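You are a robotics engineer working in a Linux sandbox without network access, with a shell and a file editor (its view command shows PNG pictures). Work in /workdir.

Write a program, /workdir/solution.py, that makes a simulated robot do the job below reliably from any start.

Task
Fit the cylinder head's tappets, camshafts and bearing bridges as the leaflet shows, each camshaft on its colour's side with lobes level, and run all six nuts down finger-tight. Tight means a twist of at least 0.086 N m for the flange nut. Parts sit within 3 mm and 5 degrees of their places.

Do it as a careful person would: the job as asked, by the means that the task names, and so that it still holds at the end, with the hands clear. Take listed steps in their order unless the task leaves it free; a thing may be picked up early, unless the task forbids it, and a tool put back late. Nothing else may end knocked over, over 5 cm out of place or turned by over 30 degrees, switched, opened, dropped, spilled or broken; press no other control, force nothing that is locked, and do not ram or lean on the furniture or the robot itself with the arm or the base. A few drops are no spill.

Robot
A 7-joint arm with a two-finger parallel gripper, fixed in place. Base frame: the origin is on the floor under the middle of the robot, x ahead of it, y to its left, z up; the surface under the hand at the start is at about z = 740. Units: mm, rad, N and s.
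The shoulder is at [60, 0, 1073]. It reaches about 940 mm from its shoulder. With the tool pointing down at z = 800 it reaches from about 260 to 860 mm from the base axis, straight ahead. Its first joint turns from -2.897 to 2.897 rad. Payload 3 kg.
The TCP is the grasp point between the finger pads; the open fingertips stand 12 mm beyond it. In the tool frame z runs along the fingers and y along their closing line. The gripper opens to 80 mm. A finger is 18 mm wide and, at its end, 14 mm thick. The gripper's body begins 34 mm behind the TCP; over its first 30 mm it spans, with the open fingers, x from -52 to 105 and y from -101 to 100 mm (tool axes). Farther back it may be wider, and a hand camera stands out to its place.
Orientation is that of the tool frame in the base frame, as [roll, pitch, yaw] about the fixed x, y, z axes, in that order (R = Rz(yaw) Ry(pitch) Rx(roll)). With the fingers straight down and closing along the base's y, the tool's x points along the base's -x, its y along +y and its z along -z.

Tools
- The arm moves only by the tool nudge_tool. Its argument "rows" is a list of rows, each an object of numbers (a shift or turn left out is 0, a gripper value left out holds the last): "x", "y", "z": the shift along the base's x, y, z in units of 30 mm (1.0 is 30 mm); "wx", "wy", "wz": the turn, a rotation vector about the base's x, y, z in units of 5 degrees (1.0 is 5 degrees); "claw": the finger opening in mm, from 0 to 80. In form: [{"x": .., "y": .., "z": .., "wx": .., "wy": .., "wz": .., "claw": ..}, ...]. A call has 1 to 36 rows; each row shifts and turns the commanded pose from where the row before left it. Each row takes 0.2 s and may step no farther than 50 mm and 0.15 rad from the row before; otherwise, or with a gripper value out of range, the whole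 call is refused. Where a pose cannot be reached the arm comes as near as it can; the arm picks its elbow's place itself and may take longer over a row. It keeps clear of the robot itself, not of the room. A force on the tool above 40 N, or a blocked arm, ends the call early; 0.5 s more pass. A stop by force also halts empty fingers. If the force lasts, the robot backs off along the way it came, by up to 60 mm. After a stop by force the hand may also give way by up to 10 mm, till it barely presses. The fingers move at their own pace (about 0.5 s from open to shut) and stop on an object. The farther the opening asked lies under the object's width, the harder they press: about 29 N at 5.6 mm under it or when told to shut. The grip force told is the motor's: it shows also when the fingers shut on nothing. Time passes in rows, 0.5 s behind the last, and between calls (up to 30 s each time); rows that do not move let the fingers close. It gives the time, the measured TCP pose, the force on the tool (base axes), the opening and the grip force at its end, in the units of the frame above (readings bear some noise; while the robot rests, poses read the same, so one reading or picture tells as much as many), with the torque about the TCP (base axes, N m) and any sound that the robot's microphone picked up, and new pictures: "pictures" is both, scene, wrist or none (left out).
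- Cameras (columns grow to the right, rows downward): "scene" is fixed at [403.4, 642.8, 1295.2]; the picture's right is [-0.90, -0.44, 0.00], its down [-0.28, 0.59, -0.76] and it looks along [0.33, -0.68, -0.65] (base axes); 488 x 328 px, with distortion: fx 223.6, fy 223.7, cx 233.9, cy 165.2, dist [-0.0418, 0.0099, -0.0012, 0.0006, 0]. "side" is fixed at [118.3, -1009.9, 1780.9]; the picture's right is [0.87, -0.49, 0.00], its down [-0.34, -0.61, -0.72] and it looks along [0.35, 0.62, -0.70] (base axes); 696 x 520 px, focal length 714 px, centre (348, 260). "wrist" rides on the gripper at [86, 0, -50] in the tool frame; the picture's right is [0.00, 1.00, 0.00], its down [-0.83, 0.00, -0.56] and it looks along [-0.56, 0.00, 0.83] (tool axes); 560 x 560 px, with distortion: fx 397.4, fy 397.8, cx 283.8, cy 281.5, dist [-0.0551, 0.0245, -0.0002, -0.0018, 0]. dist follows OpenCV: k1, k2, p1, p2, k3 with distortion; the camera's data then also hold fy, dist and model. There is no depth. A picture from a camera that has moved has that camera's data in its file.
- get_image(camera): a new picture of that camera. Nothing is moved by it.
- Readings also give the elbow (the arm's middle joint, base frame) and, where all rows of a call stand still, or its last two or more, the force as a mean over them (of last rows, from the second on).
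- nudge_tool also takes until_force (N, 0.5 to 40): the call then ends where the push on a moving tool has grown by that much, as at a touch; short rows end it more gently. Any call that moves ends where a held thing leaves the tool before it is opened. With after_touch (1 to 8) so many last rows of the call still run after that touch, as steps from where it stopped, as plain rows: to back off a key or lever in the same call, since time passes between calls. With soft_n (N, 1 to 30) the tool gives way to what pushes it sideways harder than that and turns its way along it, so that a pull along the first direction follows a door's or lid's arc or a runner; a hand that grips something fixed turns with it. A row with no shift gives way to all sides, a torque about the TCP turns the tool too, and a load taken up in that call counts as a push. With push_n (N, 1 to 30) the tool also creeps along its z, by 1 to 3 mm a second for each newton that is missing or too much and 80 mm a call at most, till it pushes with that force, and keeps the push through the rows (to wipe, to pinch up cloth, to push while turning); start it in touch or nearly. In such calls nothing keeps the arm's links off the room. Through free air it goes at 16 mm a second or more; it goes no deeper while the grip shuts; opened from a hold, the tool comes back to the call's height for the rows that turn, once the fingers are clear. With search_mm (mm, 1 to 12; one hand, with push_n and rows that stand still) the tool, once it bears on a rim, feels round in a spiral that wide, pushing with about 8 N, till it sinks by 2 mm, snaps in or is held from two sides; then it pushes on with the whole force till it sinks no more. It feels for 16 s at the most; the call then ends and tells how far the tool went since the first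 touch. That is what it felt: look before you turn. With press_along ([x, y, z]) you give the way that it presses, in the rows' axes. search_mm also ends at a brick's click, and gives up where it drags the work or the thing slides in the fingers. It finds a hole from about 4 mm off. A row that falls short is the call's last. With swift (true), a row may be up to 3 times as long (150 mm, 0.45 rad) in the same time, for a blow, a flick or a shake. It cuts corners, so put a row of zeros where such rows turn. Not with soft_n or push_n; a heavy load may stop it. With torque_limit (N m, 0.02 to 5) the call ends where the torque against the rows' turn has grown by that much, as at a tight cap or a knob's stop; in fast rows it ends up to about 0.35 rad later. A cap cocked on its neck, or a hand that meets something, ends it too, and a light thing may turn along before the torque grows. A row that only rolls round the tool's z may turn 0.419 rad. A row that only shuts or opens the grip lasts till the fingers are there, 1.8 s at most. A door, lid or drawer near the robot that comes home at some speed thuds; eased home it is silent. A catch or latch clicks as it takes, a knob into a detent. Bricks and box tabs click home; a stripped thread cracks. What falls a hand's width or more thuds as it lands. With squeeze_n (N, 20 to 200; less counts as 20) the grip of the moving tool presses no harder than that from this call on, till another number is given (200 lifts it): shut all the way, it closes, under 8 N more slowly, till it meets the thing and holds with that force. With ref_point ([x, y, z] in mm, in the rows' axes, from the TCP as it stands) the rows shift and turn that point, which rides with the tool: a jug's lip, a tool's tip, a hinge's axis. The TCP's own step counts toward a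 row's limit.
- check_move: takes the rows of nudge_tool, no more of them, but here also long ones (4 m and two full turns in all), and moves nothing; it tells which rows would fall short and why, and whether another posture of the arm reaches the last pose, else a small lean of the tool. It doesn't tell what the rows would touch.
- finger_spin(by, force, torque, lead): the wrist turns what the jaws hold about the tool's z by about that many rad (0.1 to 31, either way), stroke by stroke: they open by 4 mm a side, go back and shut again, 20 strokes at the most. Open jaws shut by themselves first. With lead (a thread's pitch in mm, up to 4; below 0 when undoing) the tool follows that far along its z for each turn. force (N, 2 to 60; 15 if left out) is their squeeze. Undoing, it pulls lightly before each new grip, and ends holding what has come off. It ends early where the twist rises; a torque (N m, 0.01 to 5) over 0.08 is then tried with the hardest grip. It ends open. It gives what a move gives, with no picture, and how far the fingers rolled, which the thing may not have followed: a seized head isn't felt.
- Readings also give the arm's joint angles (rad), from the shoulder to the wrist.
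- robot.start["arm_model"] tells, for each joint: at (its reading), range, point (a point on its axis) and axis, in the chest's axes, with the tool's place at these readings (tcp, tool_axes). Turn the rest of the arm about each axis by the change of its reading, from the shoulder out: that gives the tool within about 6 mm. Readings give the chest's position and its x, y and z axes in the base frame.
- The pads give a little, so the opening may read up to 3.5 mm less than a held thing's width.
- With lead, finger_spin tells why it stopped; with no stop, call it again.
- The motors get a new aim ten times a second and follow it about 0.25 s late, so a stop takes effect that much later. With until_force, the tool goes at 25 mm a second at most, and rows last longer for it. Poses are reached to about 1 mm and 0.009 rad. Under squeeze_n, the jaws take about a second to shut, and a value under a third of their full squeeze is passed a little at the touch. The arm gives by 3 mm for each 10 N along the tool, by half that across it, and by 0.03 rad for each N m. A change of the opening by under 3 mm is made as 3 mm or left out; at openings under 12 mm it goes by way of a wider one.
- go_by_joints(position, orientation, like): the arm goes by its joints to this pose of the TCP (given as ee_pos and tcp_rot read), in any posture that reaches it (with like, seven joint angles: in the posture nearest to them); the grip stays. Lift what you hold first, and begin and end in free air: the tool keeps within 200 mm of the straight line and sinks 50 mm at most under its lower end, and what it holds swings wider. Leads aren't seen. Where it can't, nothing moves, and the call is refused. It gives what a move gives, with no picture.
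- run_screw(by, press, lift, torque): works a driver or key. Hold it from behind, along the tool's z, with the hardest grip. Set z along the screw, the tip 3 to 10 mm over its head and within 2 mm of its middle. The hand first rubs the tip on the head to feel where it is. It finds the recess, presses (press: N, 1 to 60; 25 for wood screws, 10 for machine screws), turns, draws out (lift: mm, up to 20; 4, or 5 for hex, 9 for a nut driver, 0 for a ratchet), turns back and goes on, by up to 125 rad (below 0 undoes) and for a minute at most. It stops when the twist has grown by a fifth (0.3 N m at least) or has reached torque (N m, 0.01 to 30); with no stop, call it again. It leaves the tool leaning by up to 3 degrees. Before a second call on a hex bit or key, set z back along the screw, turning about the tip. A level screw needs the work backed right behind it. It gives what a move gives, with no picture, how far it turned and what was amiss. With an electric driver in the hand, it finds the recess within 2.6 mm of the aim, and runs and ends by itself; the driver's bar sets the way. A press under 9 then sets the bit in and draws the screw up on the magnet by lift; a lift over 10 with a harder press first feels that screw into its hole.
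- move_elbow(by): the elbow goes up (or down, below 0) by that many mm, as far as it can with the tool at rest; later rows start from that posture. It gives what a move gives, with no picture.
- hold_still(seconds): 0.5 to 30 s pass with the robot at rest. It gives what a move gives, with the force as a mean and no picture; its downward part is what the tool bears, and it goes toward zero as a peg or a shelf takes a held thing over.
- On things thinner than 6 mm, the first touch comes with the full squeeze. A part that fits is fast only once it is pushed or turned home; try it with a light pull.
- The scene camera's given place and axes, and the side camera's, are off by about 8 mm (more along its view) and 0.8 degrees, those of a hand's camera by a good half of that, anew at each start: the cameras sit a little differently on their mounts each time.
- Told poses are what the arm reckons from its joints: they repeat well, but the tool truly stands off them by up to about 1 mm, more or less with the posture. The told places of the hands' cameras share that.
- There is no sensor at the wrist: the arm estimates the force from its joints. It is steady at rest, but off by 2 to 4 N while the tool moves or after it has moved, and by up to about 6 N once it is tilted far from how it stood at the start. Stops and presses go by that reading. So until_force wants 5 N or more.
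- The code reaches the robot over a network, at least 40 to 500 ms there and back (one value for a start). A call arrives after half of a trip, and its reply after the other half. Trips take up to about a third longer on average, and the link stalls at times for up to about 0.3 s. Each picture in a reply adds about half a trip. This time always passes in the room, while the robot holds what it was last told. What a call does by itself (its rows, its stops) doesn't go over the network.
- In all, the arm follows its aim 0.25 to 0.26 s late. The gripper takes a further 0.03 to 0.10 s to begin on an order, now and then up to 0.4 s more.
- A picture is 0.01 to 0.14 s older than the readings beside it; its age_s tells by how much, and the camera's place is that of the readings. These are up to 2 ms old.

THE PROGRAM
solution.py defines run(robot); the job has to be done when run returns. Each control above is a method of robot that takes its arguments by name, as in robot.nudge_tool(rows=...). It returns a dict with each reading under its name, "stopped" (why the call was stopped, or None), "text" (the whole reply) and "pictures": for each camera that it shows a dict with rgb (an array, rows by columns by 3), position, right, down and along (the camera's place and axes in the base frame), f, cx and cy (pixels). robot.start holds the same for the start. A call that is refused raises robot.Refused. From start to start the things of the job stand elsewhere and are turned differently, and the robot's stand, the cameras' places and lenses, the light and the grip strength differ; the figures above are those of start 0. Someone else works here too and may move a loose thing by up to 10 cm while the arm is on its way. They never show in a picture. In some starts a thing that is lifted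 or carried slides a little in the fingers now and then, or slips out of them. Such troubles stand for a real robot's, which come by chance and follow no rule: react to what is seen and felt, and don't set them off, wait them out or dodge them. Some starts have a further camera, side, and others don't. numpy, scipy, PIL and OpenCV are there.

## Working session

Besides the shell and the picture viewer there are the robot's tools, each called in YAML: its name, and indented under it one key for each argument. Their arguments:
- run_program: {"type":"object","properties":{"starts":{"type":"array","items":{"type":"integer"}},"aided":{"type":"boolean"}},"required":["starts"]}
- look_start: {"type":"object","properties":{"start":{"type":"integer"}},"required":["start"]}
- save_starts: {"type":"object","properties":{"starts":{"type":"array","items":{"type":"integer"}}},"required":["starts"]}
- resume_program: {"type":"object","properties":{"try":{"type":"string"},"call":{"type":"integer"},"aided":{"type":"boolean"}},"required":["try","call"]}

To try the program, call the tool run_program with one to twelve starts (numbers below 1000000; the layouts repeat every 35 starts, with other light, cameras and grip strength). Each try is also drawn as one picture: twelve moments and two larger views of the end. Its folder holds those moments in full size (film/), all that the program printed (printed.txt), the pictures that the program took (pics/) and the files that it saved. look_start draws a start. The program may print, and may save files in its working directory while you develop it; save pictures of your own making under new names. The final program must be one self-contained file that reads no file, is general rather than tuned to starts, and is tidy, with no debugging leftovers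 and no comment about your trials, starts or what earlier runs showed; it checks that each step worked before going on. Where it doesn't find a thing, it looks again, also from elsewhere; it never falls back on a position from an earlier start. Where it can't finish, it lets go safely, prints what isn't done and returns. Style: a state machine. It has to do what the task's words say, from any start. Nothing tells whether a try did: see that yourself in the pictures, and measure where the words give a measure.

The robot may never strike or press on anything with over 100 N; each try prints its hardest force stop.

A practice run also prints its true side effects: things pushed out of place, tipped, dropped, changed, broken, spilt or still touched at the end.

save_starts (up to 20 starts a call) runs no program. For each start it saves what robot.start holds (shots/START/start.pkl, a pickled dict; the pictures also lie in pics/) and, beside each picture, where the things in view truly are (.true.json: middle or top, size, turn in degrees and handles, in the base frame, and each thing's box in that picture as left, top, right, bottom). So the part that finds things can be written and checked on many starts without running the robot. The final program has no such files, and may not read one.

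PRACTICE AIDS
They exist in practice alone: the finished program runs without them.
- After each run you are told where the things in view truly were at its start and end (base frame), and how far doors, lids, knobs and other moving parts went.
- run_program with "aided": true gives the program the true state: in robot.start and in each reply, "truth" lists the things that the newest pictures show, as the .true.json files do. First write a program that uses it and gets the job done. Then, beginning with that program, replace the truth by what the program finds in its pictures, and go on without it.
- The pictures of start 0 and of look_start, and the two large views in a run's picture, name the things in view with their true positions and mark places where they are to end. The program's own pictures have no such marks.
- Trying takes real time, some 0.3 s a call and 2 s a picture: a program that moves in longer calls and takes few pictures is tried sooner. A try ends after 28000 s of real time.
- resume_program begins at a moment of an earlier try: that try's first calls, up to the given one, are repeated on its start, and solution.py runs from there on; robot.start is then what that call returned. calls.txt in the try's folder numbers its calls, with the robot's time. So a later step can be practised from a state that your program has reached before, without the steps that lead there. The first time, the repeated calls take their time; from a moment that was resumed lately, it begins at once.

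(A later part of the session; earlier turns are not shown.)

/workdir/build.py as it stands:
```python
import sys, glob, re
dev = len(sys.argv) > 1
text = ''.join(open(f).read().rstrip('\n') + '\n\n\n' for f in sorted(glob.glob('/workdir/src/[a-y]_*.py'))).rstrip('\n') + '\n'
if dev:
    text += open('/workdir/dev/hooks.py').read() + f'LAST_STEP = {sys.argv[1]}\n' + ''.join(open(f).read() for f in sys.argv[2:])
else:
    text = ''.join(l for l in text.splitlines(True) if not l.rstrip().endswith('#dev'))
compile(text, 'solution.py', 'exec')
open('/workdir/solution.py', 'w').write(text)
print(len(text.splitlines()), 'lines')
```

```bash
cd /workdir && cat src/f_bench.py; cat dev/hooks.py; cat dev/t_plan.py
```

```text
# ---------------------------------------------------------------- what is known of the bench, and planning on it

class Bench:
    """The head, the parts and the other things as they were last seen."""

    FRONT = -175    # how far in front of the head's middle parts may be put

    def __init__(self, arm, head):
        self.arm, self.head = arm, head
        self.seats = leaflet_seats()
        self.loose, self.others, self.racks = [], [], {}
        self.shunned = []    # tool poses at which something has gone wrong
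        self.missed = []     # (kind, place) where a part wasn't seen or gripped as expected

    @property
    def level(self):
        return at(self.head)[2] - 100

    def wanted(self, kind):
        return sum(seat.kind is kind and not seat.filled for seat in self.seats)

    def next_seats(self):
        """The empty seats of the first step of the leaflet that isn't done."""
        empty = [seat for seat in self.seats if not seat.filled]
        return [seat for seat in empty if seat.step == empty[0].step]

    def misses(self, part):
        return sum(kind is part.kind and norm(place - at(part.pose)) < 10 for kind, place in self.missed)

    def likeliest(self, parts):
        return sorted((part for part in parts if self.misses(part) < 5), key=lambda part: 0.25 * self.misses(part) - part.score)

    def candidates(self, kind):
        return self.likeliest(part for part in self.loose if part.kind is kind)[:self.wanted(kind)]

    def lacks(self, kind):
        return len(self.candidates(kind)) < self.wanted(kind)

    def fitted(self, but=None):
        """The head with what is in it, as (shape, pose) pairs."""
        return [(HEAD, self.head)] + [(seat.kind.shape, self.head @ seat.pose)
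                                      for seat in self.seats if seat.filled and seat is not but]

    def terrain(self, but=None, near=None):
        placed = self.fitted() + [(part.kind.shape, part.pose) for part in self.loose if part is not but]
        if near is not None:
            placed = placed[:1] + [(shape, pose) for shape, pose in placed[1:] if norm(at(pose) - near) < shape.radius + 280]
        racks = [body for pose in self.racks.values() for body in corners_of(RACK, pose)]
        return Terrain(self.others + racks + [body for shape, pose in placed for body in corners_of(shape.solids, pose)])

    def update(self, views, centre, half):
        """Replaces what was known of the loose parts in a square by what the pictures show there."""
        blinds = [carried(self.head, HEAD_BULK)]
        found, gone = [], []
        fixed = Terrain([body for body in self.others if body[:, 2].max() > self.level + 60] + blinds)
        for kind in (kind for kind in KINDS if self.wanted(kind)):
            plan = Plan(views, (*centre[:2], self.level + kind.rest + kind.face), half, kind.step, blinds)
            gone += [part for part in self.loose if part.kind is kind and not part.fallen
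                     and plan.covers(at(part.pose), kind.shape.radius / 2)]
            for score, pose in plan.seek(kind.shape, shift(z=self.level + kind.rest), kind.yaws, self.wanted(kind) + 4):
                if score > kind.score and fixed.height(at(pose)) < self.level + 5:
                    found.append(Part(kind, pose, score))
        self.loose = [part for part in self.loose if part not in gone]
        for part in sorted(found, key=lambda part: -part.score - part.kind.shape.radius / 60):
            if not any(overlap(part, other) for other in self.loose):
                self.loose.append(part)
        self.refine(views, [part for part in self.loose if part in found])
        for kind in CAMSHAFT_KINDS.values():
            for part in self.candidates(kind):
                self.racks.setdefault(kind, part.pose)

    def refine(self, views, parts):
        for part in parts:
            kind = part.kind
            part.pose[2, 3] = self.level + kind.rest
            part.pose = fit(kind.shape, part.pose, views, (3, 3, 0, 0, 0, kind.slew), (4, 3, 2, 2), self.fitted())[0]

    def places(self, kind, centre, half, step):
        """The points in a square on which a fallen part, or a mark of a long one, may rest."""
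        grid = np.mgrid[-half:half:step, -half:half:step, 0:1].reshape(3, -1).T + centre
        x, y, _ = carried(inv(self.head), grid).T
        terrain = self.terrain()
        grid = grid[(np.abs(x) < 600) & (np.abs(y) < 320) & (Terrain(self.others).height(grid) < TABLE + 1)]
        if not kind.long:
            layers = [(grid, terrain.height(grid, berth)) for berth in (0, 8)]
        else:
            layers = [(grid[z < terrain.height(grid, 100) + 20], z) for z in np.arange(TABLE, TABLE + 190, 7)]
        places = np.unique(np.concatenate([np.c_[cells[:, :2], z + 0 * cells[:, 2]] for cells, z in layers]), axis=0)
        for shape, pose in self.fitted() + [(part.kind.shape, part.pose) for part in self.loose]:
            if shape.radius < 30:
                places = places[norm(places - at(pose), axis=1) > shape.radius]
        return places

    def strays(self, kind, views, centre, half, fine=False):
        """Seeks a part that isn't where it is thought to be, and may lie in any way. Returns the likeliest few."""
        step = kind.step * (0.6 if fine and not kind.long else 1)
        covers = self.fitted()
        found = sorted(sweep(kind.stances, self.places(kind, centre, half, 1.4 * step), views, step, covers), key=lambda f: -f[0])
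        if kind.long:
            found = paired(kind, found)
        found += [(1 if fine else 0.6, shift(z=height) @ self.head @ seat.pose) for seat in self.seats for height in (0, 7)
                  if seat.kind is kind and not seat.filled and norm((at(self.head @ seat.pose) - centre)[:2]) < half]
        parts = []
        for score, pose in found:
            freedom = (3, 3, 3, 0.2, 0.03, 0.03) if kind.long else (2, 2, 2, 0.1, 0.1, 0.1)
            pose, quality = fit(kind.shape, pose, views, freedom, (6, 4, 3, 2, 2), covers)
            parts.append(Part(kind, pose, 2 * quality + score, quality, fallen=True))
        known = [part.pose for part in self.loose if part.kind is kind]
        known += [pose for shape, pose in covers if shape is kind.shape]
        distinct = []
        for part in self.likeliest(parts):
            if all(norm(at(part.pose) - at(pose)) > 12 for pose in known):
                known.append(part.pose)
                distinct.append(part)
        return [part for part in distinct[:6] if part.score > 1.2]

    def adopt(self, part):
        """Takes note of a part that has been measured: either it has gone home in a seat, or it is loose."""
        kind = part.kind
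        for seat in self.seats:
            off = inv(self.head @ seat.pose) @ part.pose
            if seat.kind is kind and not seat.filled and norm(at(off)[:2]) < 3 and off[2, 2] > np.cos(10 * DEG):
                part.seat = seat
                seat.filled = kind is not NUT_KIND and is_home(off)
        settled = kind.settled(part.pose, self.level)
        if alike(part.pose, settled, 2.5, 3 * DEG if kind.long else 8 * DEG):
            part.pose, part.fallen = settled, settled[2, 2] < 0.9
        if not (part.seat and part.seat.filled):
            self.loose.append(part)

    def effort(self, tool, terrain, opening):
        """What speaks against a tool pose: the arm's strain and the nearness of things. Infinite if it won't do."""
        strain = self.arm.strain(tool)
        if strain == np.inf:
            return strain
        points = self.arm.bulk(tool, hand_points(opening))
        fines = ((0, np.inf), (2, 4), (4, 2), (6, 1), (10, 0.4))
        strain += 3 * sum(alike(tool, other, 25, 12 * DEG) for other in self.shunned)
        return strain + next((fine for berth, fine in fines if terrain.headroom(points, berth) < 0.5), 0)

    def holds(self, kind, pose, grasp, terrain, opening):
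        """The (effort, tool pose) pairs of a grasp on a part, one for each of its like poses that will do."""
        turns = heading(pose[2]) + np.arange(0, 360, 15) * DEG if grasp.slack else kind.turns
        tools = [pose @ turn(angle * Z) @ grasp.tool for angle in turns]
        level = min(abs(tool[2, 1]) for tool in tools) + 0.15
        holds = [(self.effort(tool, terrain, opening), tool) for tool in tools
                 if tool[2, 2] < -np.cos(56 * DEG) and abs(tool[2, 1]) < level]
        return [hold for hold in holds if hold[0] < np.inf]

    def easiest(self, holds, near):
        twist = self.arm.twist(near)
        return min(((effort + 0.2 * abs(self.arm.twist(tool) - twist), tool) for effort, tool in holds),
                   key=lambda hold: hold[0], default=(np.inf, None))

    def pick(self, part, grasp, terrain):
        effort, tool = self.easiest(self.holds(part.kind, part.pose, grasp, terrain, part.kind.to_take(grasp)), self.arm.aim)
        if part.fallen and tool is not None:
            effort += 0.3 * lean_cost(np.arccos(min(1, -tool[2, 2])) / DEG)
        return effort + grasp.cost + 0.5 * (self.misses(part) + (not part.measured)), tool

    def direct_move(self, parts, seats):
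        """The easiest move that brings one of the parts straight to one of the seats, or None."""
        round_head = self.terrain(near=at(self.head))

        @cache
        def placings(seat, grasp):
            raised = shift(z=seat.kind.drop) @ self.head @ seat.pose
            return self.holds(seat.kind, raised, grasp, round_head, seat.kind.to_leave(grasp))

        best, least = None, np.inf
        for part in parts:
            terrain = self.terrain(but=part, near=at(part.pose))
            for grasp in part.kind.grasps:
                if grasp.use != 'fit' or grasp.cost >= least:
                    continue
                cost, pick = self.pick(part, grasp, terrain)
                for order, seat in enumerate(seats):
                    if seat.kind is part.kind and part.seat in (None, seat) and cost < least:
                        effort, place = self.easiest(placings(seat, grasp), pick)
                        total = cost + 0.5 * effort + 0.3 * order
                        if total < least:
                            best, least = Move(total, part, grasp, pick, shift(z=-seat.kind.drop) @ place, seat), total
        return best

    def easy_at(self, kind, pose, terrain, tilt=0):
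        """Whether a part at a pose can well be taken upright or, if it is tilted, be turned nearer to upright."""
        righting = (grasp for grasp in kind.grasps + kind.rescues if grasp.tilt <= max(0, tilt - 16) and grasp.tilt > tilt - 100)
        grasps = righting if tilt else kind.grasps[:1]
        return any(effort < 1.5 for grasp in grasps for effort, _ in self.holds(kind, pose, grasp, terrain, kind.to_take(grasp)))

    def clear(self, body, terrain, berth):
        """Whether a part's points are over a free stretch of the bench."""
        return terrain.height(body, berth).max() < TABLE + 1 and carried(inv(self.head), body)[:, 1].min() > self.FRONT - 45

    def set_aside(self, part, grasp, pick, terrain):
        """The tool's pose that puts a part down at the nearest clear and easy place, or None."""
        kind = part.kind
        rest = shift(z=kind.rest) if grasp.rest is None else grasp.rest
        spots = carried(self.head, lattice(range(-385, 386, 35), range(self.FRONT + 35, 106, 35), [-100]))
        for spot in spots[np.argsort(norm(spots - at(part.pose), axis=1))]:
            poses = [flat(*spot, yaw * DEG) @ rest for yaw in range(0, 360, 30)]
            for pose in sorted(poses, key=lambda pose: abs(self.arm.twist(pose @ grasp.tool) - self.arm.twist(pick))):
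                if (self.clear(carried(pose, kind.shape.skin), terrain, 30 if part.fallen else 14)
                        and self.effort(pose @ grasp.tool, terrain, kind.to_leave(grasp)) < 1.5
                        and self.easy_at(kind, kind.settled(pose, self.level) if grasp.slack else pose, terrain, grasp.tilt)):
                    return pose @ grasp.tool
        return None

    def slid(self, part, grasp, pick, terrain):
        """The tool's pose that drags or pushes a part along the bench till it can be taken by its middle, or None."""
        kind = part.kind
        outwards = unit((at(pick) - at(part.pose)) * [1, 1, 0])
        body = carried(part.pose, kind.shape.skin)
        ways = [(180, 0)] if grasp.use == 'push' else [
            (slant, veer) for veer in (0, 0.35, -0.35, 0.7, -0.7) for slant in (0, 25, -25, 50, -50, 80, -80, 110, -110)]
        for slant, veer in ways:
            way = carried(turn(slant * DEG * Z), outwards)
            for length in range(10, 170, 10):
                step = shift(*way * length) @ turn(veer * length * DEG * Z, at(pick))
                if (terrain.height(carried(step, body)).max() > TABLE + 1
                        or at(inv(self.head) @ step @ part.pose)[1] < self.FRONT
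                        or self.effort(step @ pick, terrain, kind.to_leave(grasp)) == np.inf):
                    break
                if self.easy_at(kind, step @ part.pose, terrain):
                    return step @ pick
        return None

    def move_aside(self, part):
        """The easiest move that brings a part to where it can be taken upright, or nearer to that; else None."""
        kind, terrain = part.kind, self.terrain(but=part)
        if not part.fallen and (kind in CAMSHAFT_KINDS.values() or self.easy_at(kind, part.pose, terrain)):
            return None
        grasps = kind.rescues if kind in CAMSHAFT_KINDS.values() else kind.grasps + (kind.rescues if part.fallen else [])
        picks = sorted(((*self.pick(part, grasp, terrain), grasp) for grasp in grasps), key=lambda pick: pick[0])
        for cost, pick, grasp in picks[:12]:
            if cost < np.inf:
                place = (self.slid if grasp.use in ('drag', 'push') else self.set_aside)(part, grasp, pick, terrain)
                if place is not None:
                    return Move(cost + 5, part, grasp, pick, place)
        return None

    def rescue(self):
        """A move that brings a bridge out from where the sprockets are going to overhang it, or None."""
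        shafts = [(seat.kind.shape, self.head @ seat.pose) for seat in self.seats if seat.kind in CAMSHAFT_KINDS.values()]
        later = Terrain([body for shape, pose in self.fitted() + shafts for body in corners_of(shape.solids, pose)])
        for part in self.candidates(BRIDGE_KIND):
            if all(self.pick(part, grasp, later)[0] > 6 for grasp in BRIDGE_KIND.grasps if grasp.use == 'fit'):
                if move := self.move_aside(part):
                    return move
        return None

    def move_for(self, parts, seats):
        moves = [self.direct_move(parts, seats)]
        if moves[0] is None or moves[0].cost > 7:
            moves += [self.move_aside(part) for part in parts if part.seat is None]
        return min(filter(None, moves), key=lambda move: move.cost, default=None)

    def best_move(self, seats):
        """The easiest move that fills one of the seats, or else prepares for that; None if there is none."""
        parts = [part for kind in dict.fromkeys(seat.kind for seat in seats) for part in self.candidates(kind)]
        return (self.move_for([part for part in parts if part.fallen], seats)
                or (self.rescue() if seats[0].kind in CAMSHAFT_KINDS.values() else None)
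                or self.move_for([part for part in parts if not part.fallen], seats))

    def viewpoints(self, target, distance, pitches, twist, lowest, aside):
        """Tool poses from which the hand camera sees a target, best first: near the given twist and first pitch."""
        terrain, options = self.terrain(), []
        for yaw in np.arange(0, 360, 15) * DEG:
            for (order, pitch), farther in product(enumerate(pitches), (0, 70, 140) if distance < 250 else (0,)):
                camera = hand(yaw, pitch * DEG) @ MOUNT
                eye = target + aside * camera[:3, 0] - (distance + farther) * unit(camera[:3, 2] - 0.07 * camera[:3, 1])
                tool = shift(*(eye - at(camera))) @ hand(yaw, pitch * DEG)
                points = self.arm.bulk(tool, hand_points(80))
                if terrain.headroom(points, 14) > 15 and points[:, 2].min() > lowest:
                    cost = (self.arm.strain(tool) + 0.5 * order + 0.8 * abs(self.arm.twist(tool) - twist)
                            + farther / 200 + 3 * (not terrain.in_sight(target, eye)))
                    options.append((cost, len(options), tool))
        return [tool for cost, _, tool in sorted(options) if cost < np.inf]


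def overlap(part, other):
    """Whether two parts would take the same place."""
    def within(a, b):
        below = carried(inv(b.pose), (at(a.pose) - 100 * Z)[None])
        return b.kind.shape.hides(below, carried(inv(b.pose), at(a.pose) + 200 * Z), 5)[0]

    return within(part, other) or within(other, part)


def paired(kind, marks):
    """The (score, pose) pairs of a long part that go with the best pairs among the (score, pose) pairs of its marks."""
    span, pairs = norm(kind.marks[1] - kind.marks[0]), []
    for (one, first), (other, second) in product(marks, marks):
        way = at(second) - at(first)
        along = unit(way * [1, 1, 0])
        if abs(norm(way) - span) < 9 and min(abs(along @ first[:3, 1]), abs(along @ second[:3, 1])) > 0.9:
            pairs.append(((one + other) / 2, at(first), at(second)))
    best = []
    for score, *ends in sorted(pairs, key=lambda pair: -pair[0]):
        if len(best) < max(4, 12 // len(kind.rolls)) and all(norm(np.subtract(ends, others)) > 15 for _, *others in best):
            best.append((score, *ends))
    return [(score, pose) for score, *ends in best for pose in kind.through(*ends)]


def is_home(off):
    """Whether a part that is off its seat by a pose counts as being in it."""
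    return norm(at(off)) < 2.4 and off[2, 2] > np.cos(3.5 * DEG)


import pickle, time as _time
np.set_printoptions(precision=1, suppress=True, linewidth=250)
_clock = [0.0]
def watch(robot):
    for name in ('nudge_tool', 'finger_spin', 'hold_still', 'go_by_joints'):
        def wrapped(f=getattr(robot, name), **k):
            r = f(**k); _clock[0] = r.get('time', _clock[0])
            if r.get('stopped') and 'as much as was asked' not in r['stopped']: note('STOP', r['stopped'][:160], r['ee_pos'], r['force'])
            if 'heard' in r['text'] or 'sound' in r['text']: note('SOUND', [l for l in r['text'].split('\n') if 'heard' in l or 'sound' in l])
            return r
        try: setattr(robot, name, wrapped)
        except Exception as e: print('no wrap', e)
    def image(f=robot.get_image, **k):
        r = f(**k); _truth[0] = r.get('truth'); return r
    robot.get_image = image
_truth = [None]
def six(p): return str(at(p).round(1)) + str((turn_of(p) / DEG).round(1))
def note(*a):
    with open('notes.txt', 'a') as f: print(f'{_clock[0]:.0f}', *[f'{x:.2f}' if isinstance(x, (float, np.floating)) else x for x in a], file=f)
_kept = [0]
def keep(tag, view, items, **extra):
    d = dict(tag=tag, t=_clock[0], jpg=cv2.imencode('.jpg', view.rgb[..., ::-1], [1, 97, cv2.IMWRITE_JPEG_SAMPLING_FACTOR, cv2.IMWRITE_JPEG_SAMPLING_FACTOR_444])[1].tobytes(), focal=view.focal, centre=view.centre, lens=view.lens, told=view.told, camera=view.camera,
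             truth=getattr(view, 'truth', None), opening=view.opening, items=[(it[0].name, it[1]) for it in items], **extra)
    with open('log.pkl', 'ab') as f: pickle.dump(d, f)
    note('  #', _kept[0], tag); _kept[0] += 1
def snapshot(job, kind, spot):
    b = job.bench
    return dict(head=b.head, kind=kind.name, spot=spot, filled=[s.filled for s in b.seats], racks={k.name: p for k, p in b.racks.items()},
                loose=[(p.kind.name, p.pose, p.score, p.fallen) for p in b.loose], aim=job.arm.aim)
def inventory(bench, leads=None):
    for kind in KINDS:
        ps = [p for p in bench.loose if p.kind is kind]
        if (ps or bench.wanted(kind)) and (leads is None or len(ps) != bench.wanted(kind)): note('  have', kind.name, bench.wanted(kind), ' '.join(f'{at(inv(bench.head) @ p.pose)[:2].round()}{p.score:.2f}' for p in ps))
    if leads is not None: note('  leads', ' | '.join(f'q{p.quality:.2f} s{p.score:.2f} {at(inv(bench.head) @ p.pose).round()} t{np.arccos(p.pose[2, 2]) / DEG:.0f}' for p in leads))
_look = Job.look
def _look2(self):
    v = _look(self); v.truth = _truth[0]; return v
Job.look = _look2
from core import *
H,TR=pickle.load(open('dev/lay.pkl','rb'))
class R: pass
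def build(s):
    r=R(); r.start=pickle.load(open(f'shots/{s}/start.pkl','rb')); arm=Arm(r)
    yaw=heading(H[s][:,0]); loc=carried(turn(-yaw*Z),at(H[s])); loc[:2]=np.round(loc[:2]/25)*25; loc[2]=840; head=flat(*carried(turn(yaw*Z),loc),yaw)
    b=Bench(arm,head)
    for t in TR[s]:
        n=t['name']; k=TAPPET_KINDS['blue' if 'wide' in n else 'red'] if 'tappet' in n else CAMSHAFT_KINDS[n.split()[0]] if 'cam' in n else BRIDGE_KIND if 'bridge' in n else NUT_KIND
        p=flat(*t['centre'][:2],740+k.rest,t['yaw']*DEG)@shift(12 if 'cam' in n else 0); b.loose.append(Part(k,p))
        if 'cam' in n: b.racks[k]=p
    return b
if __name__=='__main__':
  for s in map(int,sys.argv[1:]):
    b=build(s); out=[]; t=time.time()
    for it in range(30):
        op=[x for x in b.seats if not x.filled]
        if not op: break
        seats=[x for x in op if x.step==op[0].step]; parts=[p for p in b.loose if any(p.kind is x.kind for x in seats)]
        m=b.best_move(seats) if parts else None
        if m is None:
            if parts: out.append(f'STUCK {parts[0].kind.name} {[carried(inv(b.head),at(p.pose))[:2].round() for p in parts]}')
            for x in seats: x.filled=True
            b.loose=[p for p in b.loose if p not in parts]; continue
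        a=np.array(attitude(m.pick))/DEG
        if m.cost>10: out.append(f"{m.part.kind.name}{carried(inv(b.head),at(m.part.pose))[:2].round()} c{m.cost:.1f} p{a[1]:.0f} r{a[2]:.0f} y{at(m.grasp.tool)[1]:.0f} "+('' if m.seat else 'ASIDE '+m.grasp.use))
        if m.seat: m.seat.filled=True; b.loose.remove(m.part)
        else: m.part.pose=m.place@m.held
        b.arm.aim=m.place
    if out: print(s,round(time.time()-t),'; '.join(out)[:420],flush=True)
```

```bash
cd /workdir && python3 build.py 6 && (timeout 550 python3 dev/t_plan.py $(seq 0 17) > /tmp/p1.txt 2>&1 & timeout 550 python3 dev/t_plan.py $(seq 18 34) > /tmp/p2.txt 2>&1; wait); cut -c1-260 /tmp/p1.txt /tmp/p2.txt
```

```text
1948 lines
5 2 nut[ 127. -108.] c12.5 p-31 r0 y-0 ASIDE aside
6 2 bridge[-165. -103.] c10.3 p-0 r-0 y-62 ASIDE drag
8 2 nut[135. -73.] c12.5 p-31 r0 y0 ASIDE aside
13 2 nut[149. -38.] c12.1 p-22 r-0 y-0 ASIDE aside
14 2 bridge[-184. -109.] c10.3 p-0 r-0 y-62 ASIDE drag; STUCK nut [array([110., -77.])]
17 2 nut[152. -38.] c10.9 p-22 r-0 y0 ASIDE aside
19 3 bridge[-147.  -33.] c13.7 p-22 r-0 y-72 ASIDE drag
21 2 nut[135. -74.] c13.9 p-31 r0 y-0 ASIDE aside
23 2 bridge[-159. -107.] c11.1 p-0 r-0 y-72 ASIDE drag; nut[147. -31.] c12.1 p-31 r0 y-0 ASIDE aside
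24 2 red tappet[-145.   55.] c12.2 p-27 r-0 y0 
27 2 bridge[-140.  -33.] c17.1 p-30 r0 y-100 ASIDE push
28 2 bridge[-145.  -14.] c15.9 p-30 r-0 y-100 ASIDE push
30 3 bridge[-141.  -81.] c15.4 p-22 r0 y-72 ASIDE drag
31 4 bridge[-143. -100.] c10.6 p-0 r0 y-72 ASIDE drag; nut[ 328. -166.] c10.3 p31 r-0 y0 ASIDE aside
34 2 nut[149. -19.] c12.0 p-31 r-0 y0 ASIDE aside
```

```bash
cd /workdir && cat src/c_vision.py
```

```text
# ---------------------------------------------------------------- vision

MOUNT = frame((86.3, 0, -50.8), Y, (-0.827, 0, -0.5622), (-0.5622, 0, 0.827))
MOUNT_PLAY, HEAD_PLAY = (5, 5, 5, 0.01, 0.01, 0.01), (8, 8, 2, 0, 0, 0.05)
CLOSING_IN = (5, 4, 3, 3, 2, 2)    # how far from a shape's edges, in pixels, those of the picture are sought


class View:
    """One picture with its camera; for the hand's camera also the tool's pose and the fingers."""

    def __init__(self, picture, opening=None, correction=np.eye(4)):
        self.rgb = picture['rgb']
        self.tones = cv2.GaussianBlur(np.sqrt(self.rgb.astype(np.float32) + 8) * 16, (0, 0), 0.6)
        self.focal = np.array([picture['f'], picture.get('fy', picture['f'])])
        self.centre = np.array([picture['cx'], picture['cy']])
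        self.lens = np.array(picture.get('dist', [0] * 5), float)
        self.told = frame(picture['position'], picture['right'], picture['down'], picture['along'])
        self.camera = self.told @ correction
        self.tool = self.told @ inv(MOUNT)
        self.opening = opening  #dev
        self.fingers = self.silhouette(corners_of(hand_shape(opening)[0], self.tool) if opening is not None else ())

    def project(self, points):
        """Pixels of points, and whether they lie in the picture."""
        local = (points - at(self.camera)) @ self.camera[:3, :3]
        x, y = (np.clip(local[..., i] / np.maximum(local[..., 2], 1), -1.5, 1.5) for i in (0, 1))
        k1, k2, p1, p2, k3 = self.lens
        r = x * x + y * y
        gain = 1 + r * (k1 + r * (k2 + r * k3))
        pixels = np.stack([x * gain + 2 * p1 * x * y + p2 * (r + 2 * x * x),
                           y * gain + 2 * p2 * x * y + p1 * (r + 2 * y * y)], -1) * self.focal + self.centre
        size = np.array(self.rgb.shape[1::-1])
        return pixels, (local[..., 2] > 10) & np.all((pixels > 3) & (pixels < size - 4), -1)

    def silhouette(self, bodies):
        """A mask of the pixels that show convex bodies, which are given by their corners."""
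        mask = np.zeros(self.rgb.shape[:2], np.uint8)
        for corners in bodies:
            outline = cv2.convexHull(self.project(corners)[0].astype(np.int32))
            cv2.fillConvexPoly(mask, outline, 1)
            cv2.polylines(mask, [outline], True, 1, 7)
        return mask

    def blinded(self, pixels, blinds=()):
        """Which pixels show the fingers, or one of the convex bodies `blinds`."""
        return self.sample(self.fingers | self.silhouette(blinds) if blinds else self.fingers, pixels) > 0

    def shows(self, points, covers=()):
        """Which points are in the picture, and hidden neither by the fingers nor by (shape, pose) covers."""
        pixels, shown = self.project(points)
        shown &= ~self.blinded(pixels)
        for shape, pose in covers:
            if shown.any():
                back = inv(pose)
                shown[shown] = ~shape.hides(carried(back, points[shown]), carried(back, at(self.camera)), 0.3)
        return shown

    @staticmethod
    def sample(image, pixels):
        where = [pixels[..., 1], pixels[..., 0]]
        if image.ndim == 2:
            return ndimage.map_coordinates(image, where, order=0, mode='nearest')
        return np.stack([ndimage.map_coordinates(image[..., i], where, order=1, mode='nearest') for i in range(3)], -1)

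    def edge_offsets(self, pixels, normals, reach):
        """Along each normal, the offset in pixels of the likeliest edge within reach, and its contrast."""
        steps = np.arange(-reach - 1, reach + 1.01, 0.5)
        profile = self.sample(self.tones, pixels[:, None] + steps[None, :, None] * normals[:, None])
        slope = norm(profile[:, 2:] - profile[:, :-2], axis=2) / np.sqrt(3)
        peak = (slope[:, 1:-1] >= slope[:, :-2]) & (slope[:, 1:-1] > slope[:, 2:])
        merit = peak * slope[:, 1:-1] * np.exp(-(steps[2:-2] / reach) ** 2)
        best, rows = merit.argmax(1) + 1, np.arange(len(pixels))
        before, top, after = (slope[rows, best + i] for i in (-1, 0, 1))
        offsets = steps[best + 1] + 0.25 * (before - after) / np.minimum(before - 2 * top + after, -1e-6)
        return offsets, np.where(merit.max(1) > 0, top, 0)


def measure_edges(shape, pose, view, reach, covers):
    """Compares a shape's edges with a picture: points, pixels per mm across them, offsets and contrasts."""
    edges = traced_in(pose, shape.edges(carried(inv(pose), at(view.camera))))
    edges = edges[view.shows(edges[:, 0], covers)]
    points = edges[:, 0]
    pixels = view.project(points)[0]
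    jacobian = np.stack([view.project(points + 0.05 * axis)[0] - pixels for axis in (X, Y, Z)], -1) / 0.05
    tangents = unit(np.einsum('nij,nj->ni', jacobian, edges[:, 1]))
    normals = np.c_[-tangents[:, 1], tangents[:, 0]]
    offsets, contrasts = view.edge_offsets(pixels, normals, reach)
    return points, np.einsum('ni,nij->nj', normals, jacobian), offsets, contrasts


def weights_of(offsets, contrasts, reach):
    return (contrasts > 4) * np.minimum(contrasts / 16, 1) / (1 + (offsets / max(0.4, reach / 4)) ** 2)


def twist_rows(points, gradients, pose):
    """How the edge offsets change with a shift and a turn in the axes of a pose."""
    moments = np.cross(points - at(pose), gradients)
    return np.c_[gradients @ pose[:3, :3], moments @ pose[:3, :3]]


def twisted(twist):
    return shift(*twist[:3]) @ turn(twist[3:])


def fit(shape, pose, views, freedom, reaches, covers=(), pivot=None):
    """Moves a shape onto its edges in the pictures. Returns its pose and the share of its edges that are found.

    `freedom` gives how far each of the three shifts and three turns may be expected to go (0 holds it),
    in the frame `pivot`, which is the shape's own by default.
    """
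    freedom, gone = np.asarray(freedom, float), np.zeros(6)
    pivot = pose if pivot is None else pivot
    riding = inv(pivot) @ pose
    found = np.zeros(0)
    for reach in reaches:
        points, gradients, offsets, contrasts = (np.concatenate(column) for column in zip(
            *(measure_edges(shape, pivot @ riding, view, reach, covers) for view in views)))
        rows = twist_rows(points, gradients, pivot) * freedom
        weighted = rows.T * weights_of(offsets, contrasts, reach)
        step = np.linalg.solve(weighted @ rows + 2 * np.eye(6), weighted @ offsets - 2 * gone)
        gone += step
        pivot = pivot @ twisted(step * freedom)
        slack = 0.5 + 0.15 * norm(gradients, axis=1)
        found = (np.abs(offsets - rows @ step) < slack) * np.clip(contrasts / 4 - 0.7, 0, 1)
    return pivot @ riding, found.sum() / max(len(found), 0.25 * len(shape.curves))


def twists(x=(0,), y=(0,), z=(0,), roll=(0,), pitch=(0,), yaw=(0,)):
    """All combinations of some shifts and of some turns, which are given in degrees."""
    return np.array(list(product(x, y, z, roll, pitch, yaw))) * [1, 1, 1, DEG, DEG, DEG]


def best_fit(shape, pose, views, freedom, starts, covers=(), pivot=None):
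    """The best of the fits that begin at a pose displaced by each of the twists `starts`, in the frame `pivot`.

    Of fits that are about as good, the one that is displaced the least is taken.
    """
    pivot = pose if pivot is None else pivot

    def tried(start, reaches):
        found, quality = fit(shape, start, views, freedom, reaches, covers, start @ inv(pose) @ pivot)
        change = inv(pivot) @ found @ inv(pose) @ pivot
        return quality - 0.004 * norm(at(change)) - 0.15 * norm(turn_of(change)[:2]), found, quality

    rough = sorted((tried(pivot @ twisted(start) @ inv(pivot) @ pose, (7, 5, 3)) for start in starts), key=lambda r: -r[0])
    return max((tried(found, CLOSING_IN) for _, found, _ in rough[:4]), key=lambda r: r[0])[1:]


def reconcile(head, views):
    """Finds the head in each picture by itself. Then shifts it and the camera's mount so that the pictures agree."""
    marks = lifted(oblong(-80, 80, -60, 60), 10)
    yaws = heading(head[:, 0]) + np.arange(-8, 9, 2) * DEG
    sightings = []
    for view in views:
        pose = Plan([view], at(head), 200, 2).seek(HEAD, shift(z=DECK), yaws, 1)[0][1]
        pose = fit(HEAD, pose, [view], (4, 4, 6, 0.01, 0.01, 0.02), (6, 6, 5, 4, 3, 3, 2))[0]
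        sightings.append(view.project(carried(pose, marks))[0])

    def misfit(values):
        mount, moved = (values * np.r_[MOUNT_PLAY, HEAD_PLAY]).reshape(2, 6)
        for view in views:
            view.camera = view.told @ twisted(mount)
        shown = [view.project(carried(head @ twisted(moved), marks))[0] for view in views]
        return np.r_[np.ravel(shown) - np.ravel(sightings), 0.5 * values]

    values = optimize.least_squares(misfit, np.zeros(12), loss='soft_l1').x
    misfit(values)
    return head @ twisted(values[6:] * HEAD_PLAY)


def calibrate(head, marks, views, reaches):
    """Refines the head's pose and the way that the hand camera truly sits on its mount.

    `marks` are (shape, pose) of round things on the bench that serve as further landmarks.
    """
    correction = inv(views[0].told) @ views[0].camera
    poses = [head] + [pose for _, pose in marks]
    freedom = np.r_[MOUNT_PLAY, HEAD_PLAY, np.tile([3, 3, 0.3, 0, 0, 0], len(marks))]
    for reach in reaches:
        matrix, vector = np.eye(len(freedom)), np.zeros(len(freedom))
        vector[:6] = -np.r_[at(correction), turn_of(correction)] / freedom[:6]
        for view in views:
            for i, shape in enumerate([HEAD] + [shape for shape, _ in marks]):
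                covers = [(HEAD, poses[0])] if i else []
                points, gradients, offsets, contrasts = measure_edges(shape, poses[i], view, reach, covers)
                rows = np.zeros((len(points), len(freedom)))
                rows[:, :6] = -twist_rows(points, gradients, view.camera)
                rows[:, 6 * i + 6:6 * i + 12] = twist_rows(points, gradients, poses[i])
                rows *= freedom
                weighted = rows.T * weights_of(offsets, contrasts, reach)
                matrix += weighted @ rows
                vector += weighted @ offsets
        steps = (np.linalg.solve(matrix, vector) * freedom).reshape(-1, 6)
        correction = correction @ twisted(steps[0])
        poses = [pose @ twisted(step) for pose, step in zip(poses, steps[1:])]
        for view in views:
            view.camera = view.told @ correction
    return poses[0], correction


def tints(rgb, ground):
    """How far colours are blue, red, grey, wooden and dark against the ground's brightness, from 0 to 1."""
    r, g, b = np.moveaxis(rgb.astype(np.float32) + 6, -1, 0)
    return {'blue': np.clip(((b - r) / (b + r) - 0.08) / 0.15, 0, 1),
            'red': np.clip(((r - g) / (r + g) - 0.7 * np.abs(g - b) / (g + b) - 0.08) / 0.15, 0, 1),
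            'grey': np.clip((0.28 - (r - b) / (r + b)) / 0.12, 0, 1),
            'wood': np.clip(((r - b) / (r + b) - 0.12) / 0.1, 0, 1),
            'dark': np.clip((0.75 - g / (ground + 6)) / 0.3, 0, 1),
            'light': np.clip((g / (ground + 6) - 0.35) / 0.3, 0, 1)}


class Plan:
    """The pictures laid onto a level plane: a grid of edge directions and tints in which shapes are sought."""

    def __init__(self, views, centre, half, step, blinds=()):
        self.step, self.z = step, centre[2]
        self.origin = np.array(centre[:2]) - half
        self.eye = np.mean([at(view.camera) for view in views], 0)
        run = np.arange(0, 2 * half, step)
        self.points = np.stack(np.broadcast_arrays(
            self.origin[0] + run[:, None], self.origin[1] + run[None, :], self.z), -1)
        self.seen, self.layers = np.zeros(self.points.shape[:2]), {}
        for view in views:
            self.add(view, blinds)
        self.layers = {name: layer / np.maximum(self.seen, 1) for name, layer in self.layers.items()}

    def add(self, view, blinds):
        pixels, shown = view.project(self.points)
        shown &= ~view.blinded(pixels, blinds)
        if shown.sum() < 50:
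            return
        pixels = pixels.astype(np.float32)
        spread = np.median(norm(np.diff(pixels, axis=0), axis=-1)[shown[1:]])
        rgb, tones = (cv2.remap(cv2.GaussianBlur(image, (0, 0), 0.3 + 0.35 * spread), pixels, None, cv2.INTER_LINEAR)
                      for image in (view.rgb, view.tones))
        slope = np.gradient(tones, axis=0) + 1j * np.gradient(tones, axis=1)
        energy = ndimage.gaussian_filter((np.abs(slope) ** 2).mean(-1), 0.7)
        floor = 6 + 4 * np.median(energy[shown])
        ground = ndimage.grey_closing(ndimage.uniform_filter(rgb[..., 1].astype(np.float32), 3), int(36 / self.step))
        layers = tints(rgb, ground)
        layers['edge'] = ndimage.gaussian_filter((slope ** 2).mean(-1), 0.7) / (energy + floor)
        for name, layer in layers.items():
            self.layers[name] = self.layers.get(name, 0) + layer * shown
        self.seen += shown

    def covers(self, point, radius):
        """Whether the pictures show all the plane round a point."""
        cells = np.rint((point[:2] + ring(radius, corners=8) - self.origin) / self.step).astype(int)
        return bool(np.all((cells >= 0) & (cells < len(self.seen))) and self.seen[tuple(cells.T)].all())

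    def match(self, shape, pose, sight):
        """How well a shape, posed relative to the plane and seen along `sight`, matches at each cell."""
        size = int((shape.radius + 12) * 1.5 / self.step)

        def stamp(points, values):
            cells = np.rint((points - points[:, 2:] * sight / sight[2])[:, :2] / self.step).astype(int)
            kernel = np.zeros((2 * size + 1,) * 2, type(values.flat[0]))
            np.add.at(kernel, tuple(np.clip(size - cells, 0, 2 * size).T), values / len(values))
            return kernel

        eye = carried(inv(pose), 1e4 * sight)
        edges = traced_in(pose, shape.edges(eye))
        tangents = edges[:, 1] - edges[:, 1, 2:] * sight / sight[2]
        kernel = stamp(edges[:, 0], -np.exp(-2j * heading(tangents.T)))
        score = signal.fftconvolve(self.layers['edge'], kernel, 'same').real
        for tint, spots in shape.spots.items():
            spots = np.concatenate(spots)
            spots = carried(pose, spots[~shape.hides(spots, eye)])
            if len(spots):
                kernel = stamp(spots, np.full(len(spots), 0.7 / len(shape.spots)))
                score = score + signal.fftconvolve(self.layers[tint], kernel, 'same')
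        return score

    def match_at(self, stance, yaw, places):
        """How well a shape in a stance matches at places off the plane. The plan has to be of one picture."""
        def behind(layer, points):
            x, y, z = (origins[:, i, None] + points[:, i].astype(np.float32) for i in range(3))
            scale = np.float32((self.z - self.eye[2]) / self.step) / np.minimum(z, -1)
            rows, columns = (np.clip(run * scale + np.float32(start), 0, len(self.seen) - 1).astype(np.int32)
                             for run, start in zip((x, y), (self.eye[:2] - self.origin) / self.step + 0.5))
            return self.layers[layer][rows, columns]

        origins, sight = (places - self.eye).astype(np.float32), self.eye - places.mean(0)
        pose = turn(yaw * Z) @ stance.pose
        edges = traced_in(pose, stance.shape.edges(carried(inv(pose), sight)))
        tangents = edges[:, 1] - edges[:, 1, 2:] * sight / sight[2]
        lines = (behind('edge', edges[:, 0]) @ -np.exp(-2j * heading(tangents.T))).real / max(1, len(edges))
        return lines + np.prod([behind(tint, carried(turn(yaw * Z), spots)).mean(1) for tint, spots in stance.spots.items()], 0)

    def seek(self, shape, rest, yaws, count, sight=Z):
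        """The best matching poses of a shape with their scores. `rest` is its pose over the origin."""
        if not self.layers:
            return []
        scores = np.array([self.match(shape, flat(0, 0, -self.z, yaw) @ rest, sight).astype(np.float32) for yaw in yaws])
        best = scores.max(0)
        peaks = np.argwhere(best == ndimage.maximum_filter(best, int(14 / self.step)))
        peaks = peaks[np.argsort(-best[tuple(peaks.T)])[:count]]
        return [(best[i, j], flat(*self.points[i, j, :2], 0, yaws[scores[:, i, j].argmax()]) @ rest) for i, j in peaks]


def sweep(stances, places, views, step, covers):
    """Tries small shapes in each of their stances and yaws at many places. Yields the best (score, pose) pairs of each."""
    tiles = np.unique(places // 100, axis=0, return_inverse=True)[1].ravel()
    batches, seen = [], np.zeros(len(places))
    for view in views:
        shown = view.shows(places + 12 * Z, covers)
        if shown.any():
            middle = places[shown].mean(0)
            plan = Plan([view], middle, 40 + min(400, 1.3 * np.abs(places[shown] - middle).max()), step)
            batches += [(plan, shown & (tiles == tile)) for tile in np.unique(tiles[shown]) if plan.layers]
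            seen += shown
    for stance in stances:
        for yaw in np.array(stance.yaws) * DEG:
            scores = np.zeros(len(places))
            for plan, chosen in batches:
                scores[chosen] += plan.match_at(stance, yaw, places[chosen]) / (seen[chosen] + 0.3)
            for _ in range(5):
                place, score = places[scores.argmax()], scores.max()
                scores[norm(places - place, axis=1) < 14] = 0
                if score > 0.3:
                    yield score, flat(*place, yaw) @ stance.pose


def other_things(views, head):
    """The leaflet and whatever else stands behind the head, as solids in the head's frame: where no wood shows."""
    grid = np.moveaxis(np.mgrid[-750:750:6, 120:520:6], 0, -1).astype(float)
    points = carried(head, np.concatenate([grid, np.full_like(grid[..., :1], -98)], -1))
    warmths = []
    for view in views:
        r, g, b = np.moveaxis(cv2.GaussianBlur(view.rgb, (0, 0), 1.5).astype(np.float32) + 3, -1, 0)
        warmths.append((r - b) / (r + b) * (r < 1.7 * g))
    wood = np.percentile(warmths, 70)
    seen, bare = np.zeros((2,) + grid.shape[:2], bool)
    for view, warmth in zip(views, warmths):
        pixels, shown = view.project(points)
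        shown &= ~view.blinded(pixels, [carried(head, HEAD_BULK)])
        wooden = cv2.morphologyEx((warmth > 0.75 * wood).astype(np.uint8), cv2.MORPH_OPEN, np.ones((13, 13)))
        bare |= shown & (view.sample(wooden, pixels) > 0)
        seen |= shown
    labels, count = ndimage.label(ndimage.binary_opening(seen & ~bare, np.ones((9, 9))))
    solids = []
    for mask in (labels == label for label in range(1, count + 1)):
        front = np.array([grid[i, mask[i].argmax()] for i in np.flatnonzero(mask.any(1))])
        if np.ptp(front[:, 0]) < 250 or np.median(front[:, 1]) > 380:
            solids.append(Prism(hull(grid[mask]), -100, 40))
            continue
        gap = len(front) // 3
        slope = np.median((front[gap:, 1] - front[:-gap, 1]) / (front[gap:, 0] - front[:-gap, 0]))
        foot = flat(0, np.median(front[:, 1] - slope * front[:, 0]) - 9, -100, np.arctan(slope))
        along = carried(inv(foot), lifted(front, -100))
        along = along[np.abs(along[:, 1]) < 30, 0]
        solids += [Prism(oblong(along.min() - 8, along.max() + 8, height * np.tan(30 * DEG), 260), 0, height + 18, foot)
                   for height in range(0, 270, 18)]
    return solids
```

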